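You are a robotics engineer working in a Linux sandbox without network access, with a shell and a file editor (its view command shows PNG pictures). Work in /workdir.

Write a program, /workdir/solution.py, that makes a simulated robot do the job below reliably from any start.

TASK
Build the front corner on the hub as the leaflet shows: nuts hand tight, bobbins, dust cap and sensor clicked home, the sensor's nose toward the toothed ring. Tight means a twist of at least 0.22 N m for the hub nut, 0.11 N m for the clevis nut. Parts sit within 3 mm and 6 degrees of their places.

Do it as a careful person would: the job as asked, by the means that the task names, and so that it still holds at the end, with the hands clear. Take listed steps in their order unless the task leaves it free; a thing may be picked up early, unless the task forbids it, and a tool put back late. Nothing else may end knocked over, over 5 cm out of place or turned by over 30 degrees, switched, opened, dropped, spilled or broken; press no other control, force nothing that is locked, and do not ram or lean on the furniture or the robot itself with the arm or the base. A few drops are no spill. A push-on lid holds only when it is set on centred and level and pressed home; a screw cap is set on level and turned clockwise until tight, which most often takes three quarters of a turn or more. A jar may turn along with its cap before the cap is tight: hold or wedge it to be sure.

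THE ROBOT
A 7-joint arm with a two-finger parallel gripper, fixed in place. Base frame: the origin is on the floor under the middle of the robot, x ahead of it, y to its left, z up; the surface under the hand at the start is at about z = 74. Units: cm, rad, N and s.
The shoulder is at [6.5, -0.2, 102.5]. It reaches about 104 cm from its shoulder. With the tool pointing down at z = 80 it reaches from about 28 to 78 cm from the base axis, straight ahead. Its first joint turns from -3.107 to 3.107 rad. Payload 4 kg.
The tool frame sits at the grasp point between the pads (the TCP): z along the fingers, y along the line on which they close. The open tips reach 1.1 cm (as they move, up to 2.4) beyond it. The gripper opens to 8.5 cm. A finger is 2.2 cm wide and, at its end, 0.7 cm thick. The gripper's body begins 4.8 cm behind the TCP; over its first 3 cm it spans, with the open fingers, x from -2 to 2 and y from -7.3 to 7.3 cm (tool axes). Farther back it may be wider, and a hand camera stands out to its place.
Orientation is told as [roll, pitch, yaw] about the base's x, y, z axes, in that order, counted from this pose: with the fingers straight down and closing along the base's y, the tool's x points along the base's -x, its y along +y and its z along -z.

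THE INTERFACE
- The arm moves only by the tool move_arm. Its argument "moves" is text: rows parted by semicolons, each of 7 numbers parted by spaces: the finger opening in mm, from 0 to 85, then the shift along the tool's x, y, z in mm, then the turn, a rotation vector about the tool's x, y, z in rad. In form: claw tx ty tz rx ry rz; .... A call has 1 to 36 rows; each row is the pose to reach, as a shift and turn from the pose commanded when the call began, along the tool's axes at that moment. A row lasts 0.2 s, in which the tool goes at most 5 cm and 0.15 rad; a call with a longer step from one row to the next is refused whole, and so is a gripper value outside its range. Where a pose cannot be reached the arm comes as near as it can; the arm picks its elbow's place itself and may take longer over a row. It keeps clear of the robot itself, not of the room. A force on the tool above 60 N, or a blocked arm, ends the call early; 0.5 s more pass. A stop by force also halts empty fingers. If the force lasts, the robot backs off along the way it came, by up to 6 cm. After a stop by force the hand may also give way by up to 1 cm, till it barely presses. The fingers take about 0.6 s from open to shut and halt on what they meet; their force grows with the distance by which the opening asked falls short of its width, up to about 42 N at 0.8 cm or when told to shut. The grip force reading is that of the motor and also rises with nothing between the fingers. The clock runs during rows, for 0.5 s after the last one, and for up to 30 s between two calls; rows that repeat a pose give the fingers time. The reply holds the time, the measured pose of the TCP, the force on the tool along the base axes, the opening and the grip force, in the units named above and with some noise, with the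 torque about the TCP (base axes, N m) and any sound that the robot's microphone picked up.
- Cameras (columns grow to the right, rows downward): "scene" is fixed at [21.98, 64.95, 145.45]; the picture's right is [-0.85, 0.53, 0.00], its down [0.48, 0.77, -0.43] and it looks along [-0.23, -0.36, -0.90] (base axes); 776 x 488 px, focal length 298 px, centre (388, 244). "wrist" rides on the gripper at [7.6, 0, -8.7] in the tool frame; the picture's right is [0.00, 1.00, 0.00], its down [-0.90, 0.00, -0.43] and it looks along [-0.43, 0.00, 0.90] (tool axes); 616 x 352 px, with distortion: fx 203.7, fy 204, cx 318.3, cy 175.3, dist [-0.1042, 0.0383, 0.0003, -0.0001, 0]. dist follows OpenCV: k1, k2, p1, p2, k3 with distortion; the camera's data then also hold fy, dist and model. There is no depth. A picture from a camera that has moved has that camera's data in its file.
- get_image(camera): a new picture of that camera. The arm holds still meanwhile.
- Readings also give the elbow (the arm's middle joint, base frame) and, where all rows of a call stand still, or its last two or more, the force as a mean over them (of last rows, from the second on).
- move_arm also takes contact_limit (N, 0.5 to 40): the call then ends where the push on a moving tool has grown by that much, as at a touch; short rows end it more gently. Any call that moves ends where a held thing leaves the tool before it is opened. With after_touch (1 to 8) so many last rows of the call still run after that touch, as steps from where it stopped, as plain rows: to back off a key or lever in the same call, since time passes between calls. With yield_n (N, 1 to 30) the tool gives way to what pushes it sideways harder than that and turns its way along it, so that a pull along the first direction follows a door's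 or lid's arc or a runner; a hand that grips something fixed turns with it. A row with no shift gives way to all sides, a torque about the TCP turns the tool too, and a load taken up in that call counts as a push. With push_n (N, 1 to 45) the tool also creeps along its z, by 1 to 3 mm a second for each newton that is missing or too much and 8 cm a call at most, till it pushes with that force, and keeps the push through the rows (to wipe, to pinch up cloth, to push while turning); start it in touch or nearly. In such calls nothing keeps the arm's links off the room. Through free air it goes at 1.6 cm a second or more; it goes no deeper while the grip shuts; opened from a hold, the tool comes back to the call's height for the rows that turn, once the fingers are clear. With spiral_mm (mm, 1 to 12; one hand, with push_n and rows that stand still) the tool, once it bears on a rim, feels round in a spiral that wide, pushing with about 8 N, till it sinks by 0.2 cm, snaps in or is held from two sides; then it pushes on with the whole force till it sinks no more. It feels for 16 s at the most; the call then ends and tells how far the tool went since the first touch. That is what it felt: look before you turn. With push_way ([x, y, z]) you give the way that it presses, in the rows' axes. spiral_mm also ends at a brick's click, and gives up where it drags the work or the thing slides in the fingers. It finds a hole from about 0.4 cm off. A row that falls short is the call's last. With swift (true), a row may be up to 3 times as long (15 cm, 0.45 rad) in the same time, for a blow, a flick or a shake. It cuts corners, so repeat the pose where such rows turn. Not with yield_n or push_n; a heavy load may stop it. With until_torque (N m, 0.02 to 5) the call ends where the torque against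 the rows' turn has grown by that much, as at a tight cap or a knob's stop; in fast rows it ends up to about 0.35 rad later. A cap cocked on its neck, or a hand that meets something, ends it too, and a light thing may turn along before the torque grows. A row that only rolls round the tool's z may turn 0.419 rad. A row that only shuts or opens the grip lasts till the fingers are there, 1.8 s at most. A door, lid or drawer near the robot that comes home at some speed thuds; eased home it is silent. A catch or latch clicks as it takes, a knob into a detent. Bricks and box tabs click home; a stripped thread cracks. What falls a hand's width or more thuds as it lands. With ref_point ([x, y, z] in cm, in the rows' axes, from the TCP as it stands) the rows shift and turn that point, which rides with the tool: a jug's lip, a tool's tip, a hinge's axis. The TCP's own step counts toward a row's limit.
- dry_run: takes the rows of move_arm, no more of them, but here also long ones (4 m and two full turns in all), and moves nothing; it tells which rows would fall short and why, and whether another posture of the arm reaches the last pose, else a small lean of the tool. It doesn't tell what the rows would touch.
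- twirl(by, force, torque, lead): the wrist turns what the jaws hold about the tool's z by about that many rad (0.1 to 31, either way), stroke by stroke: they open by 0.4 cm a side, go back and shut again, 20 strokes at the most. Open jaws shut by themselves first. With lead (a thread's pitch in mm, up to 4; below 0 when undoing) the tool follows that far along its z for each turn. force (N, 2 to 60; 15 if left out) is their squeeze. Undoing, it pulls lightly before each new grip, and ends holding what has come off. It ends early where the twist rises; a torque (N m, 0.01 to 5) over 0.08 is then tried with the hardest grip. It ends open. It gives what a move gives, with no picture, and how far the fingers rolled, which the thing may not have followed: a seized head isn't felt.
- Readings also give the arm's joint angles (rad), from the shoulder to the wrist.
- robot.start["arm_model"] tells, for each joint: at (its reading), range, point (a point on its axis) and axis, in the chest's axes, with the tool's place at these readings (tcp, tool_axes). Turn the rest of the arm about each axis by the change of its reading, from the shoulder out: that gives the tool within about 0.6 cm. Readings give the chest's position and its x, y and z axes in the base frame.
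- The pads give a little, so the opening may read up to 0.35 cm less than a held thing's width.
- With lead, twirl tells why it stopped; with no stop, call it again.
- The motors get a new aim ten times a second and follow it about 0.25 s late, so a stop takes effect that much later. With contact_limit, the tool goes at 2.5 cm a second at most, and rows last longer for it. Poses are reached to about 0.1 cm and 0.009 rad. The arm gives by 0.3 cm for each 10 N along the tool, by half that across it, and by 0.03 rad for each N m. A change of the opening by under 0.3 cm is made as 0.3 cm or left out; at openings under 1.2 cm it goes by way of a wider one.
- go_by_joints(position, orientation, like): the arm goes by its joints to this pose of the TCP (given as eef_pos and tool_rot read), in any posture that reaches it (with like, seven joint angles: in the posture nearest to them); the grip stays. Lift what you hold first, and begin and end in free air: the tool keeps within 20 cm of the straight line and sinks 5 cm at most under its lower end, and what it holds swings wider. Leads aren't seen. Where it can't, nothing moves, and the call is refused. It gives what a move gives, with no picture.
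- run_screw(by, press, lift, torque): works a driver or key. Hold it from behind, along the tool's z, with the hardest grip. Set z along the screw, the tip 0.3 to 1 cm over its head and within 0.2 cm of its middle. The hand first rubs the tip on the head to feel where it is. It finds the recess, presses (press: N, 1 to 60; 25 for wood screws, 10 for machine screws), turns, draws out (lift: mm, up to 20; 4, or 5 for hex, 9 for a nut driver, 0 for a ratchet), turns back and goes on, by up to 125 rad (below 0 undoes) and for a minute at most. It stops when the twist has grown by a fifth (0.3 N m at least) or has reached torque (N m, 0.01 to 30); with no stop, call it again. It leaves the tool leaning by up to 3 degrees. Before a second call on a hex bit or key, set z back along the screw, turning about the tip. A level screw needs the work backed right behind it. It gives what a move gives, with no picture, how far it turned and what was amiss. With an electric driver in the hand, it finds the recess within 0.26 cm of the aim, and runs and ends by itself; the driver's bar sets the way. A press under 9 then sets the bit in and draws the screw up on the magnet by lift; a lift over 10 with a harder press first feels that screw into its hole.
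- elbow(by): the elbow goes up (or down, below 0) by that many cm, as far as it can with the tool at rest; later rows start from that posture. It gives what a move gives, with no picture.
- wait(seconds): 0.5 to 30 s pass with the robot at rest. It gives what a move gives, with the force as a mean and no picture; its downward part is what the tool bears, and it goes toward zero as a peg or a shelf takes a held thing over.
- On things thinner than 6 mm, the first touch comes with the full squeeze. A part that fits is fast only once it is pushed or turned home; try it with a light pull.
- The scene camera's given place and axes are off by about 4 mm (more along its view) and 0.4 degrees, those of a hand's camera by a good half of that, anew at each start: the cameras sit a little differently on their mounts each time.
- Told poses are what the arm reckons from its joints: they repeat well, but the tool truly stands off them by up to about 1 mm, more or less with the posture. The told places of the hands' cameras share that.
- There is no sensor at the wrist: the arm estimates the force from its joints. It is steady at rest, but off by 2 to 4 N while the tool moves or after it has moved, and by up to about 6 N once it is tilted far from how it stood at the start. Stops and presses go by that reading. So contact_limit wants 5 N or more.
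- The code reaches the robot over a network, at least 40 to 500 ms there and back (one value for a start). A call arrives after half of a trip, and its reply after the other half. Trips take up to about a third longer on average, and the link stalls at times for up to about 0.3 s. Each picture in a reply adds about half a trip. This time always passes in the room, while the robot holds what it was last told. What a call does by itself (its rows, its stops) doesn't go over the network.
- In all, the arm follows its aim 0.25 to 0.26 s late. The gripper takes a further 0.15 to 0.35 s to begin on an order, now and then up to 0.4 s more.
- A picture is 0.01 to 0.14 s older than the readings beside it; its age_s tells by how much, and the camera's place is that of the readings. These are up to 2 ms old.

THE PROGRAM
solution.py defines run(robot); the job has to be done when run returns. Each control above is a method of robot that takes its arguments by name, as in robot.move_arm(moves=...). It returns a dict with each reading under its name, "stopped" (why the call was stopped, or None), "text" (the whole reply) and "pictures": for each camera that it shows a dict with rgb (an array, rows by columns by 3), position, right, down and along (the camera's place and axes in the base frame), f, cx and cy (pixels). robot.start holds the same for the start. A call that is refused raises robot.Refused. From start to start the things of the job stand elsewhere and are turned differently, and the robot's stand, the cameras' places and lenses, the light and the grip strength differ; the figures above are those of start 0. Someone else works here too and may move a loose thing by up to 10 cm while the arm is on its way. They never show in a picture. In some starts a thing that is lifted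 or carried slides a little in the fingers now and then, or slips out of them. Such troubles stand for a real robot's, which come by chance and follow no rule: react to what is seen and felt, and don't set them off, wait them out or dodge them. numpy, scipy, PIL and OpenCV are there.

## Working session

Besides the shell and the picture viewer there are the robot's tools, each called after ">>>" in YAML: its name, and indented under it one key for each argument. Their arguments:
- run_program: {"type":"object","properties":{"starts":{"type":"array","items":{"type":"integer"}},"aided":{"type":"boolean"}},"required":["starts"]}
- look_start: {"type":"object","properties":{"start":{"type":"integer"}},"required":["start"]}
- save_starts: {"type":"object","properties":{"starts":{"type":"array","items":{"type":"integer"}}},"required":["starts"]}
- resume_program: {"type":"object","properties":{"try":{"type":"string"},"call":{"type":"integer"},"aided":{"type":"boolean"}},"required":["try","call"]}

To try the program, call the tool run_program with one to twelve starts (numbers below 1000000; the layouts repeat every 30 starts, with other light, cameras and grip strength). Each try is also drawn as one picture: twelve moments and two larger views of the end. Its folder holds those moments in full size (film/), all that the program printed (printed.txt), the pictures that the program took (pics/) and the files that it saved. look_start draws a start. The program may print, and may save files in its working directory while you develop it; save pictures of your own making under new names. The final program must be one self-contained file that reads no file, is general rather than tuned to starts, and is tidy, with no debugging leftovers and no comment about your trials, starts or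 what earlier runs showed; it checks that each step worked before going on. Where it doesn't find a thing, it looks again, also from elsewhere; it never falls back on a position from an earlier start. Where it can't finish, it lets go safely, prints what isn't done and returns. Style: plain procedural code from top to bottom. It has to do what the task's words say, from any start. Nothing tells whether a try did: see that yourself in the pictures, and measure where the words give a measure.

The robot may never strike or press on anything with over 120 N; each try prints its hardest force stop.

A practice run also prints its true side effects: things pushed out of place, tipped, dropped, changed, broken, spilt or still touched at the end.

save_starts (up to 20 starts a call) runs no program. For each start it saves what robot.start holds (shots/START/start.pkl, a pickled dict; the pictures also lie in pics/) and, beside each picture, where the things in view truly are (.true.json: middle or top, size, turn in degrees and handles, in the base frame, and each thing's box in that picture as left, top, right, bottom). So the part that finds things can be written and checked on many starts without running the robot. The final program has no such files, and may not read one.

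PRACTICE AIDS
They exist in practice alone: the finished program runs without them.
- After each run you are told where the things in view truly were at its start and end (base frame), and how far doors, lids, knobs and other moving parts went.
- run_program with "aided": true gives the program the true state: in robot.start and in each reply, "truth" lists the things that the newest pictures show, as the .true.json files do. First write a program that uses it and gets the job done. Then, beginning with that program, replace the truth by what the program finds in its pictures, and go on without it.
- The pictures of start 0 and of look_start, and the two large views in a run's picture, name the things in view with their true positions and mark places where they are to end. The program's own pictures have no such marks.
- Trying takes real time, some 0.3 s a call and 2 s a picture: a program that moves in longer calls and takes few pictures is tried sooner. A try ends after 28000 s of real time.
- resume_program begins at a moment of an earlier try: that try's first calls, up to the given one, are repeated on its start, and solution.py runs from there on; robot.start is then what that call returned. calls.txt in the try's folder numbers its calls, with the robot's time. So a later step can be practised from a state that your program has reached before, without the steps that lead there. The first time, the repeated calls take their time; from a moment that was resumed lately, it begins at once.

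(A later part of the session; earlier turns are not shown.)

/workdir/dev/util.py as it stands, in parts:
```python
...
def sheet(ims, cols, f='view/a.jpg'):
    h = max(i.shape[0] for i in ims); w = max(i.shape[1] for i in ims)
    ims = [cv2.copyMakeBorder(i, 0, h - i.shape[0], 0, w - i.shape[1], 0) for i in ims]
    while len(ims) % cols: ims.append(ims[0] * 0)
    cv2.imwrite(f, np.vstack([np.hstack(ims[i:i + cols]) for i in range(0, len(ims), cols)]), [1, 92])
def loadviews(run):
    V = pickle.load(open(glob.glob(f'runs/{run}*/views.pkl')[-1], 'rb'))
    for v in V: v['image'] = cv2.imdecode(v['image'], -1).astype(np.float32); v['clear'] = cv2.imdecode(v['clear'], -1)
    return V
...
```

```bash
cd /workdir && cat src/30_fit.py src/40_motion.py src/50_hub.py dev/devlog.py dev/util.py dev/e5.py
```

```text
# ---------------------------------------------------------------- measuring in pictures

def project(view, points):
    local = apply(inv(view['camera']), points)
    depth = np.maximum(local[..., 2], 1.0)
    x, y = local[..., 0] / depth, local[..., 1] / depth
    k1, k2, p1, p2, k3 = view['dist']
    r2 = np.minimum(x * x + y * y, 9.0)
    radial = 1 + r2 * (k1 + r2 * (k2 + r2 * k3))
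    bent = [x * radial + 2 * p1 * x * y + p2 * (r2 + 2 * x * x), y * radial + p1 * (r2 + 2 * y * y) + 2 * p2 * x * y]
    return np.stack(bent, axis=-1) * view['focal'] + view['centre']


def sample(image, pixels, how=cv2.INTER_LINEAR):
    pixels = np.clip(pixels, -50, 5000).astype(np.float32)
    return cv2.remap(image, pixels[..., 0], pixels[..., 1], how)


def tip_reach(opening):
    """How far the fingertips stand out beyond the TCP; they swing on links of 57 mm."""
    return np.sqrt(57.15 ** 2 - (opening / 2 - 6) ** 2) - 32.6


def clear_of_hand(view, opening):
    """The pixels that neither the fingers nor the picture's border spoil."""
    clear = np.zeros(view['image'].shape[:2], np.uint8)
    clear[4:-4, 4:-4] = 1
    half, tip = opening / 2, tip_reach(opening)
    pad = [(11.5, half, tip), (11.5, half + 5, tip), (11.5, half + 5, tip - 39), (11.5, half, tip - 39)]
    back = [(9, half + 2, tip), (9, half + 9, tip), (10, half + 16, tip - 36), (10, half + 2, tip - 39)]
    links = [(14, half + 2, tip - 36), (15, half + 32, tip - 42), (20, 75, -55), (20, 5, -50)]
    palm = [(22, 0, -46), (22, 40, -46), (38, 75, -70), (38, 0, -70)]
    for piece in (pad, back, links, palm):
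        for side in (-1, 1):
            corners = [(front * x, side * y, z) for x, y, z in piece for front in (-1, 1)]
            hull = cv2.convexHull(np.rint(project(view, apply(view['tool'], corners))).astype(np.int32))
            cv2.fillConvexPoly(clear, hull, 0)
    return cv2.erode(clear, np.ones((3, 3), np.uint8))


def showing(model, T, view, others=()):
    """The indices of the body's edge points that this view shows."""
    points = apply(T, model['points'])
    keep = np.flatnonzero(sample(view['clear'], project(view, points)[None], cv2.INTER_NEAREST)[0])
    eye = view['camera'][:3, 3]
    local, normals = model['points'][keep], model['normals'][keep]
    ways = apply(inv(T), eye) - local
    ways /= norm(ways)[:, None]
    starts = local + 0.1 * normals
    behind = pierces(model, starts, -ways, 0.3, 3.0) & ~model['creased'][keep]
    keep = keep[~(pierces(model, starts, ways, 0.3, 4.0) | pierces(model, starts, ways, 4.0, 300) | behind)]
    for other, place in others:
        starts = apply(inv(place), points[keep])
        ways = apply(inv(place), eye) - starts
        keep = keep[~pierces(other, starts, ways / norm(ways)[:, None], 1.0, 300)]
    return keep


def edge_offsets(model, T, view, chosen, search):
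    """For edge points: how many pixels off the picture's edge lies, how clear it is, and pixels per mm."""
    points = apply(T, model['points'][chosen])
    pixels = project(view, points)
    rates = np.stack([project(view, points + 0.1 * axis) - pixels for axis in np.eye(3)], axis=2) / 0.1
    along = np.einsum('nij,nj->ni', rates, np.cross(UP, model['normals'][chosen]) @ T[:3, :3].T)
    along /= np.maximum(norm(along), 1e-6)[:, None]
    across = np.c_[-along[:, 1], along[:, 0]]
    steps = np.arange(-search - 1.5, search + 1.6, 0.5)
    line = pixels[:, None] + steps[None, :, None] * across[:, None]
    profile = np.mean([sample(view['image'], line + s * along[:, None], cv2.INTER_CUBIC) for s in (-0.7, 0, 0.7)], 0)
    slope = (profile[:, 4:] + profile[:, 3:-1] - profile[:, 1:-3] - profile[:, :-4]) / 3
    grey = slope.mean(axis=2, keepdims=True)
    slope = norm(grey + 2.0 * (slope - grey))
    left, mid, right = slope[:, :-2], slope[:, 1:-1], slope[:, 2:]
    places = steps[3:-3]
    merit = mid * (mid >= left) * (mid > right) * np.exp(-0.5 * (places / search) ** 2)
    best = np.arange(len(points)), merit.argmax(axis=1)
    bend = np.minimum(left[best] - 2 * mid[best] + right[best], -1e-6)
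    offset = places[best[1]] + np.clip(0.25 * (left[best] - right[best]) / bend, -0.5, 0.5)
    clarity = np.clip((mid[best] - 5) / 20, 0, 1) * (merit[best] > 0)
    return points, offset, clarity, np.einsum('ni,nij->nj', across, rates)


def edge_equations(model, T, view, chosen, search, origin):
    """Weighted equations for a twist of the body about origin, and the share of edges that agree."""
    points, offset, clarity, rate = edge_offsets(model, T, view, chosen, search)
    weight = np.sqrt(clarity / (1 + (offset / (0.25 * search)) ** 2)) / max(0.6, 0.15 * search)
    agree = (np.abs(offset) < 0.8) & (clarity > 0.15)
    return np.c_[rate, np.cross(points - origin, rate)] * weight[:, None], offset * weight, agree


def fit(model, T, views, slack, search=6, others=()):
    """Fits a body's pose to pictures. slack: how far each of the six freedoms may be off.

    Returns the pose and the share of its edges that are found where they should be.
    """
    start, stiffness = T, np.diag(1 / np.maximum(slack, 1e-5) ** 2)
    searches = [s for s in (24, 16, 10, 6, 4, 2.5) if s <= search for _ in range(2)] + [1.5] * 4
    for turn, reach in enumerate(searches):
        if turn in (0, len(searches) - 4):
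            chosen = [showing(model, T, view, others) for view in views]
        sets = [edge_equations(model, T, v, c, reach, T[:3, 3]) for v, c in zip(views, chosen) if len(c) > 10]
        if not sets:
            return start, 0.0
        A, b, agree = (np.concatenate(column) for column in zip(*sets))
        T = nudged(T, np.linalg.solve(A.T @ A + stiffness, A.T @ b + stiffness @ twist_between(T, start)))
    return T, agree.mean()


# ---------------------------------------------------------------- moving the arm

SHOULDER = np.array([60.0, 0.0, 1025.0])
WRIST_BEHIND_TCP = 310.0
ARM_SPAN = 718.0
CAMERA_ON_TOOL = pose((75.8, 0, -86.5), (0, -0.4453, 0)) @ flat(yaw=PI / 2)


def hand_at(place, yaw, tilt=0.0):
    """A tool pose with the fingers down, the camera toward yaw, and the fingers tilted that way."""
    return flat(*place, yaw) @ pose(turn=(PI, 0, 0)) @ pose(turn=(0, tilt, 0))


def bearing_of(place):
    return np.arctan2(place[1] - SHOULDER[1], place[0] - SHOULDER[0])


def wrist_turn(T):
    return wrap(yaw_of(T) - bearing_of(T[:3, 3]))


def stretch(T):
    return norm(apply(T, (0, 0, -WRIST_BEHIND_TCP)) - SHOULDER)


def reachable(T):
    return 290 < stretch(T) < ARM_SPAN and abs(wrist_turn(T)) < 2.75


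def note(job, reply):
    """Takes the readings of a reply."""
    job['tool'] = pose(np.multiply(reply['eef_pos'], 10), Rotation.from_euler('xyz', reply['tool_rot']).as_rotvec())
    job['tool'] = job['tool'] @ pose(turn=(0, PI, 0))
    job['opening'] = reply['width'] * 10
    job['reply'] = reply
    log(job, reply)  # DEV
    return reply


def send(job, poses, **options):
    """One call of move_arm through these poses. job['aim'] follows the commanded pose."""
    begin = job['aim']
    rows = [np.r_[job['claw'], twist_between(pose(), inv(begin) @ T)] for T in poses]
    moves = '; '.join(' '.join(f'{value:.5f}' for value in row) for row in rows)
    reply = note(job, job['robot'].move_arm(moves=moves, **options))
    job['aim'] = poses[-1]
    line = poses[-1][:3, 3] - begin[:3, 3]
    if reply['stopped'] and "row's line" in reply['stopped'] and norm(line) > 0.1:
        job['aim'] = shifted(begin, line * (line @ (job['tool'][:3, 3] - begin[:3, 3])) / (line @ line))
    elif reply['stopped'] or 'push_n' in options:
        job['aim'] = job['tool']
    return reply


def way(begin, end, step=45.0):
    """Rows along a straight line; the wrist turns the way that keeps it off its stop."""
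    yaws = [bearing_of(T[:3, 3]) + wrist_turn(T) for T in (begin, end)]
    leans = [twist_between(pose(), inv(hand_at(T[:3, 3], yaw_of(T))) @ T)[3:] for T in (begin, end)]
    turn = abs(yaws[1] - yaws[0]) + norm(leans[1] - leans[0])
    count = int(max(norm(end[:3, 3] - begin[:3, 3]) / step, turn / 0.14)) + 1
    paces = np.r_[0.4, np.ones(count), 0.4] if count > 2 else np.ones(count)
    return [hand_at(begin[:3, 3] * (1 - s) + end[:3, 3] * s, yaws[0] * (1 - s) + yaws[1] * s)
            @ pose(turn=leans[0] * (1 - s) + leans[1] * s) for s in np.cumsum(paces) / paces.sum()]


def move(job, *stations, step=45.0):
    """Through free air, by way of these poses. Tells whether the arm got there."""
    poses = [T for begin, end in zip((job['aim'],) + stations, stations) for T in way(begin, end, step)]
    poses += [poses[-1]] * 2
    while poses:
        count = 1
        while count < min(36, len(poses)) and norm(twist_between(job['aim'], poses[count])[3:]) < 2.9:
            count += 1
        if send(job, poses[:count])['stopped']:
            return False
        poses = poses[count:]
    return True


def as_view(job, picture):
    told = pose(np.multiply(picture['position'], 10))
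    told[:3, :3] = Rotation.from_matrix(np.c_[picture['right'], picture['down'], picture['along']]).as_matrix()
    return dict(told=told, camera=told, image=picture['rgb'].astype(np.float32), opening=job['opening'],
                focal=np.array([picture['f'], picture.get('fy', picture['f'])]),
                centre=np.array([picture['cx'], picture['cy']]) - 0.5, dist=picture.get('dist', np.zeros(5)),
                clear=np.ones(picture['rgb'].shape[:2], np.uint8))


def mounted(job, view):
    """Gives a view of the wrist camera the place that the calibration finds for it."""
    told = shifted(view['told'], -np.median(job['camera shifts'], axis=0))
    view['tool'], view['camera'] = told @ inv(CAMERA_ON_TOOL), told @ job['mount']
    view['clear'] = clear_of_hand(view, view['opening'])
    return view


def look(job):
    view = as_view(job, job['robot'].get_image(camera='wrist')['pictures']['wrist'])
    job['camera shifts'].append((view['told'] - job['tool'] @ CAMERA_ON_TOOL)[:3, 3])
    keep(job, view)  # DEV
    return mounted(job, view)


# ---------------------------------------------------------------- finding the hub, calibrating the camera

class Unfinished(Exception):
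    """The job cannot go on."""


def ground_grid(centre, half, cell):
    x, y = np.meshgrid(*[np.arange(-half, half + cell / 2, cell)] * 2)
    return np.stack([x, y, 0 * x], axis=-1) + centre


def from_above(view, grid):
    """The picture laid onto a level grid of points, and where it covers that grid."""
    pixels = project(view, grid)
    return sample(view['image'], pixels), sample(view['clear'], pixels, cv2.INTER_NEAREST) > 0


def spot_hub(view, bench):
    """The rough pose of the hub, from its blue plate and the golden carrier off that plate's middle."""
    grid = ground_grid(SHOULDER * (1, 1, 0) + (bench + 8) * UP, 900, 2)
    image, seen = from_above(view, grid)
    red, green, blue = np.moveaxis(image, 2, 0)
    mask = cv2.morphologyEx(((blue > 1.3 * red + 5) & (green > red) & seen).astype(np.uint8), cv2.MORPH_OPEN,
                            np.ones((3, 3), np.uint8))
    mask = cv2.morphologyEx(mask, cv2.MORPH_CLOSE, np.ones((5, 5), np.uint8))
    for loop in sorted(cv2.findContours(mask, cv2.RETR_EXTERNAL, cv2.CHAIN_APPROX_SIMPLE)[0],
                       key=cv2.contourArea, reverse=True):
        middle, (length, width), angle = cv2.minAreaRect(loop)
        if length < width:
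            length, width, angle = width, length, angle + 90
        if 95 < length < 135 and 70 < width < 100:
            plate = flat(*(grid[0, 0, :2] + 2 * np.array(middle)), bench, np.radians(angle))
            ends = [plate @ flat(yaw=turn) @ flat(-21) for turn in (0, PI)]
            rim = [50 * heading(a) + 45 * UP for a in np.arange(0, 2 * PI, 0.1)]
            return max(ends, key=lambda T: np.mean(from_above(view, apply(T, rim)[None])[0] @ (1, 0, -1) > 0))
    return None


def overhead(place, yaw, height, tilt=0.0):
    """The tool pose that has the camera this high straight over a place."""
    T = hand_at(place, yaw, tilt)
    return shifted(T, place + height * UP - (T @ CAMERA_ON_TOOL)[:3, 3])


def take_posture(job, T):
    """To this pose with the elbow up and the wrist in the middle of its range."""
    angles = Rotation.from_matrix((T @ pose(turn=(0, PI, 0)))[:3, :3]).as_euler('xyz')
    try:
        note(job, job['robot'].go_by_joints(position=(T[:3, 3] / 10).tolist(), orientation=angles.tolist(),
                                            like=[float(bearing_of(T[:3, 3])), 0.3, 0, 1.5, 0, 1.3, 0]))
        job['aim'] = job['tool']
    except job['robot'].Refused:
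        move(job, T)


def find_hub(job):
    """Brings the camera over the hub. Returns the hub's rough pose and that view."""
    bench = 740.0
    hints = [spot_hub(as_view(job, picture), bench) for picture in job['robot'].start['pictures'].values()]
    places = [T[:3, 3] for T in hints if T is not None]
    places += [SHOULDER * (1, 1, 0) + 520 * heading(a) + bench * UP for a in (0.8, 0, -0.8, -1.6, 1.6)]
    for place in places:
        out = bearing_of(place)
        take_posture(job, overhead(place - 40 * heading(out), out, 400, 0.35))
        view = look(job)
        hub = spot_hub(view, bench)
        if hub is not None:
            hub, agreement = fit(HUB, hub, [view], (10, 10, 20, 0, 0, 0.1), search=10)
            if agreement > 0.6:
                return hub, view
    raise Unfinished('the hub was not found')


def calibrate(job):
    """Looks at the hub from several sides; finds its pose and how the camera sits on its mount."""
    hub, view = find_hub(job)
    views = [view]
    place, out = hub[:3, 3], bearing_of(hub[:3, 3])
    for turn, aside, height, tilt in ((-1.7, 15, 265, 0), (1.7, 15, 265, 0), (0, -70, 270, 0.55), (0, 25, 265, 0)):
        move(job, overhead(place + aside * heading(out + turn), out + turn, height + 40 * tilt, tilt))
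        views.append(look(job))
    stiffness = 1 / np.array([20, 20, 20, 1e-5, 1e-5, 0.1, 3, 3, 8, 0.006, 0.006, 0.006]) ** 2
    arm_slack = np.diag(np.array([0.2, 0.2, 0.2, 0.0005, 0.0005, 0.0003]) ** 2)
    for search in (10, 10, 6, 6, 4, 4, 2.5, 2.5, 1.5, 1.5, 1.5):
        H, g = np.diag(stiffness), -stiffness * np.r_[np.zeros(6), twist_between(pose(), job['mount'])]
        agreement = []
        for view in views:
            camera = mounted(job, view)['camera']
            A, b, agree = edge_equations(HUB, hub, view, showing(HUB, hub, view), search, camera[:3, 3])
            lever = np.eye(6)
            lever[:3, 3:] = np.cross(np.eye(3), (hub - camera)[:3, 3])
            shares = np.c_[lever, -np.kron(np.eye(2), camera[:3, :3])]
            eased = shares.T @ np.linalg.inv(np.eye(6) + A.T @ A @ arm_slack) @ A.T
            H, g = H + eased @ A @ shares, g + eased @ b
            agreement.append(agree.mean())
        change = np.linalg.solve(H, g)
        hub, job['mount'] = nudged(hub, change[:6]), job['mount'] @ pose(change[6:9], change[9:])
    dbg('hub', hub[:3, 3], np.degrees(yaw_of(hub)).round(2), 'mount', twist_between(pose(), job['mount']) * [1, 1, 1, 1e3, 1e3, 1e3], np.array(agreement))  # DEV
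    if np.mean(agreement) < 0.7:
        raise Unfinished('the hub could not be measured')
    job['hub'], job['bench'] = hub, hub[2, 3]
    return [mounted(job, view) for view in views]


import pickle, sys, os, time
np.set_printoptions(suppress=True, linewidth=220, precision=2)
KEPT = []; LOG = open('log.txt', 'w'); CALLS = [0]
def dbg(*a): print(*a, file=LOG, flush=True)
def where():
    f = sys._getframe(2); names = []
    while f and f.f_code.co_name != 'run' and len(names) < 6:
        names.append(f.f_code.co_name); f = f.f_back
    return '<'.join([n for n in names if n not in ('note', 'send', 'look')][:3])
def log(job, r):
    known = ('clock', 'eef_pos', 'tool_rot', 'wrist_force', 'ft_torque', 'width', 'grip_force', 'joint', 'elbow:', 'chest')
    extra = ' | '.join(l for l in r['text'].split('\n') if not l.startswith(known))
    extra = extra.replace("the force on the tool changed by as much as was asked; the commanded pose now lies on the row's line, as far along as the tool got", 'touch')
    p = apply(inv(job['hub']), job['tool'][:3, 3]) if 'hub' in job else job['tool'][:3, 3]
    dbg(f"  #{CALLS[0]} t={r['clock']} {where()} p={p.round(1)} w={wrist_turn(job['tool']):.2f} F={r['wrist_force']} M={r['ft_torque']} o={r['width']} g={r['grip_force']} q3={r['joint angles'][2]} {extra}")
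    CALLS[0] += 1
def keep(job, view):
    dbg(f"  #{CALLS[0]} picture {len(KEPT)} {where()}"); CALLS[0] += 1
    view['tag'] = where(); view['fits'] = []; KEPT.append(view)
def dump(job=None):
    out = [{k: (cv2.imencode('.png', x.astype(np.uint8))[1] if k in ('image', 'clear') else x) for k, x in v.items() if k not in ('tints',)} for v in KEPT]
    pickle.dump(out, open('views.pkl', 'wb'))
import pickle, sys, glob
np.set_printoptions(suppress=True, linewidth=200, precision=2)
NOM = np.eye(4); _s, _c = 0.43077, 0.90246
NOM[:3, :3] = np.array([[0, 1, 0], [-_c, 0, -_s], [-_s, 0, _c]]).T; NOM[:3, 3] = (75.8, 0, -86.5)
def mkview(p, mount=None, off=0):
    T = np.eye(4); T[:3, :3] = Rotation.from_matrix(np.c_[p['right'], p['down'], p['along']]).as_matrix(); T[:3, 3] = np.array(p['position']) * 10 - off
    v = dict(told=T, tool=T @ inv(NOM), camera=T if mount is None else T @ mount, image=p['rgb'].astype(np.float32), focal=np.array([p['f'], p['fy']]), centre=np.array([p['cx'], p['cy']]), dist=np.array(p['dist']), tag=p.get('tag'), opening=p['width'] * 10)
    v['clear'] = clear_of_hand(v, p['width'] * 10)
    return v
def overlay(v, items, sc=3, size=None, others=()):
    px = [project(v, apply(T, m['points'][showing(m, T, v, others)])) for m, T in items]
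    allp = np.vstack(px) if px and sum(map(len, px)) else np.array([[318., 175]])
    c = (allp.min(0) + allp.max(0)) / 2
    if size is None: size = ((allp.max(0) - allp.min(0) + 20) * sc).astype(int)
    if sc is None: sc = min(6, min(np.array(size) / (allp.max(0) - allp.min(0) + 24)))
    M = np.array([[sc, 0, size[0] / 2 - c[0] * sc], [0, sc, size[1] / 2 - c[1] * sc]])
    im = cv2.warpAffine(np.clip(v['image'], 0, 255).astype(np.uint8)[:, :, ::-1].copy(), M, tuple(int(s) for s in size), flags=cv2.INTER_CUBIC)
    for k, q in enumerate(px):
        for u in q: cv2.circle(im, tuple(np.rint((u * sc + M[:, 2]) * 16).astype(int)), 10, ((0, 255, 0), (255, 255, 0), (255, 0, 255))[k % 3], -1, cv2.LINE_AA, 4)
    return im
def sheet(ims, cols, f='view/a.jpg'):
    h = max(i.shape[0] for i in ims); w = max(i.shape[1] for i in ims)
    ims = [cv2.copyMakeBorder(i, 0, h - i.shape[0], 0, w - i.shape[1], 0) for i in ims]
    while len(ims) % cols: ims.append(ims[0] * 0)
    cv2.imwrite(f, np.vstack([np.hstack(ims[i:i + cols]) for i in range(0, len(ims), cols)]), [1, 92])
def loadviews(run):
    V = pickle.load(open(glob.glob(f'runs/{run}*/views.pkl')[-1], 'rb'))
    for v in V: v['image'] = cv2.imdecode(v['image'], -1).astype(np.float32); v['clear'] = cv2.imdecode(v['clear'], -1)
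    return V
def dbg(*a): print(*a)
def run(robot):
    job = {'robot': robot, 'claw': 85, 'mount': pose(), 'camera shifts': []}
    note(job, robot.start); job['aim'] = job['tool']
    try:
        calibrate(job); hub = job['hub']; out = yaw_of(hub) + PI / 2
        print('hub', hub[:3, 3], np.degrees(yaw_of(hub)).round(2), 'mount', twist_between(pose(), job['mount']) * [1, 1, 1, 1e3, 1e3, 1e3])
        for u, v, h in ((50, -90, 300), (380, -90, 300), (360, 70, 330), (50, 70, 330), (-260, 70, 330), (-280, -90, 300)):
            for tilt in np.arange(0.3, 0.9, 0.05):
                T = overhead(apply(hub, (u, v, 0)), out, h, tilt)
                if reachable(T): break
            move(job, T); look(job)
    finally:
        dump()
```

>>> run_program:
  starts: [0]

```text
start 0: the program ran to its end; ended at 42 s after 23 calls; force stops 0; side effects: none; picture: runs/008_start0/film.png
truly, at the start (base frame, cm): floating brake disc middle [22.6, 65.4, 75.8], turned -20.0 degrees; seal ring middle [12.8, 51.4, 74.4], turned -176.0 degrees; wheel bearing middle [29.4, 29.7, 74.6], turned -55.0 degrees; bearing spacer middle [22.8, 39.1, 74.7], turned 105.0 degrees; front upright middle [75.8, 32.1, 76.9], turned -79.0 degrees; wheel bearing middle [54.4, 48.0, 74.6], turned -110.0 degrees; toothed speed ring middle [38.9, 24.8, 74.5], turned -76.0 degrees; camber shim middle [68.6, 19.1, 75.3], turned 21.0 degrees; ball joint clevis middle [49.6, 12.0, 74.6], turned 87.0 degrees; drive bobbin middle [-2.0, 58.9, 75.4], turned -47.0 degrees; drive bobbin middle [0.9, 55.9, 75.4], turned -47.0 degrees; drive bobbin middle [3.8, 52.8, 75.4], turned -47.0 degrees; drive bobbin middle [1.1, 61.8, 75.4], turned -47.0 degrees; drive bobbin middle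 [4.0, 58.7, 75.4], turned -47.0 degrees; drive bobbin middle [6.8, 55.7, 75.4], turned -47.0 degrees; hub nut middle [43.1, 17.3, 74.6], turned -36.0 degrees
truly, at the end (base frame, cm): floating brake disc middle [22.6, 65.4, 75.8], turned -20.0 degrees; seal ring middle [12.8, 51.4, 74.4], turned -176.0 degrees; wheel bearing middle [29.4, 29.7, 74.6], turned -55.0 degrees; bearing spacer middle [22.8, 39.1, 74.7], turned 105.0 degrees; front upright middle [75.8, 32.1, 76.9], turned -79.0 degrees; wheel bearing middle [54.4, 48.0, 74.6], turned -110.0 degrees; toothed speed ring middle [38.9, 24.8, 74.5], turned -76.0 degrees; camber shim middle [68.6, 19.1, 75.3], turned 21.0 degrees; ball joint clevis middle [49.6, 12.0, 74.6], turned 87.0 degrees; drive bobbin middle [-2.0, 58.9, 75.4], turned -47.0 degrees; drive bobbin middle [0.9, 55.9, 75.4], turned -47.0 degrees; drive bobbin middle [3.8, 52.8, 75.4], turned -47.0 degrees; drive bobbin middle [1.1, 61.8, 75.4], turned -47.0 degrees; drive bobbin middle [4.0, 58.7, 75.4], turned -47.0 degrees; drive bobbin middle [6.8, 55.7, 75.4], turned -47.0 degrees; hub nut middle [43.1, 17.3, 74.6], turned -36.0 degrees
hub [374.57 445.69 740.09] -44.91 mount [ 2.79  1.25 -0.37  4.33 -2.   -6.31]
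```

View /workdir/start0/pics/000_scene.png

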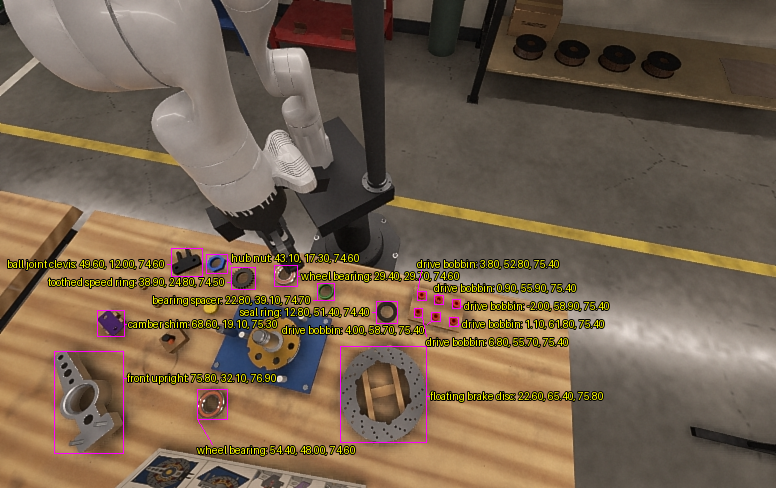

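```bash
cd /workdir && cat runs/008_start0/log.txt | cut -c1-220 && cat > dev/env.py <<'EOF'
import glob
for _f in sorted(glob.glob('src/*.py')): exec(compile(''.join(l if not l.rstrip().endswith('# DEV') else '\n' for l in open(_f)), _f, 'exec'))
exec(open('dev/util.py').read())
EOF
cat > dev/v.py <<'EOF'
# python dev/v.py run cols scale idx...
exec(open('dev/env.py').read())
V = loadviews(sys.argv[1]); sc = float(sys.argv[3])
idx = [int(a) for a in sys.argv[4:]] or range(len(V))
ims = []
for i in idx:
    im = cv2.resize(V[i]['image'].astype(np.uint8)[:, :, ::-1], None, fx=sc, fy=sc, interpolation=cv2.INTER_CUBIC if sc > 1 else cv2.INTER_AREA).copy()
    cv2.putText(im, f"{i} {V[i]['tag']}", (4, 14), 0, 0.45, (0, 255, 255), 1, cv2.LINE_AA); ims.append(im)
sheet(ims, int(sys.argv[2]))
EOF
python3 dev/v.py 008 3 1
```

```text
  #0 t=0.0  p=[ 241.   391.7 1039.3] w=2.00 F=[0.0, 0.0, 0.0] M=[0.0, 0.0, 0.0] o=8.52 g=0.0 q3=0.007 
  #1 t=6.4 take_posture<find_hub<calibrate p=[ 332.2  385.9 1033.4] w=0.00 F=[-0.8, 0.2, -0.3] M=[-0.09, 0.17, -0.19] o=8.52 g=0.0 q3=0.325 
  #2 picture 0 find_hub<calibrate
  #3 t=11.1 move<calibrate p=[327.6 487.5 917.4] w=-1.81 F=[0.0, 0.1, -0.2] M=[-0.04, 0.01, 0.1] o=8.52 g=0.1 q3=0.635 mean force: [0.04, 0.19, -0.3]
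  #4 picture 1 calibrate
  #5 t=16.1 move<calibrate p=[410.4 429.6 916.8] w=1.19 F=[-0.7, 1.7, 0.8] M=[-0.29, 0.06, -0.11] o=8.52 g=0.0 q3=-0.065 
  #6 t=18.1 move<calibrate p=[427.2 418.3 917.3] w=1.81 F=[-1.1, 0.1, -0.4] M=[0.0, -0.16, -0.06] o=8.52 g=0.1 q3=-0.222 mean force: [-0.99, 0.24, -0.37]
  #7 picture 2 calibrate
  #8 t=22.9 move<calibrate p=[321.3 373.3 917.2] w=-0.00 F=[-0.7, 1.0, 1.3] M=[-0.44, 0.18, -0.32] o=8.52 g=0.1 q3=0.115 mean force: [-0.57, 1.02, 1.35]
  #9 picture 3 calibrate
  #10 t=25.2 move<calibrate p=[343.3 404.5 917.4] w=-0.00 F=[-0.1, -0.2, -0.2] M=[0.04, 0.19, 0.11] o=8.52 g=0.0 q3=0.321 mean force: [-0.59, -0.24, -0.15]
  #11 picture 4 calibrate
hub [374.57 445.69 740.09] -44.91 mount [ 2.79  1.25 -0.37  4.33 -2.   -6.31] [0.87 0.83 0.9  0.85 0.88]
  #12 t=28.0 move p=[  49.1 -137.2  193.8] w=-0.10 F=[-0.3, 0.2, 0.7] M=[-0.15, 0.17, 0.01] o=8.52 g=0.0 q3=0.396 mean force: [-0.14, 0.26, 0.56]
  #13 picture 5 
  #14 t=31.1 move p=[ 379.8 -136.6  193.3] w=0.63 F=[-1.1, 0.7, 0.4] M=[-0.32, 0.02, -0.11] o=8.52 g=0.0 q3=0.41 mean force: [-0.98, 0.75, 0.39]
  #15 picture 6 
  #16 t=33.3 move p=[359.4  23.6 223.1] w=0.45 F=[-1.6, 0.2, 0.5] M=[-0.26, 0.03, -0.09] o=8.52 g=0.0 q3=0.435 mean force: [-1.89, -0.06, 0.55]
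  #17 picture 7 
  #18 t=36.1 move p=[ 49.5  22.9 223.7] w=-0.07 F=[0.6, 0.3, 1.0] M=[-0.24, 0.15, 0.04] o=8.52 g=0.0 q3=0.499 mean force: [0.57, 0.21, 0.82]
  #19 picture 8 
  #20 t=39.0 move p=[-260.6   22.4  224.9] w=-0.56 F=[0.1, 0.4, -0.8] M=[-0.16, 0.08, -0.11] o=8.52 g=0.1 q3=0.565 mean force: [0.14, 0.52, -0.66]
  #21 picture 9 
  #22 t=42.3 move p=[-280.2 -137.   195.5] w=-0.75 F=[0.4, 1.3, -0.1] M=[-0.35, 0.19, -0.08] o=8.52 g=0.0 q3=0.031 mean force: [0.41, 1.18, -0.1]
  #23 picture 10 
```

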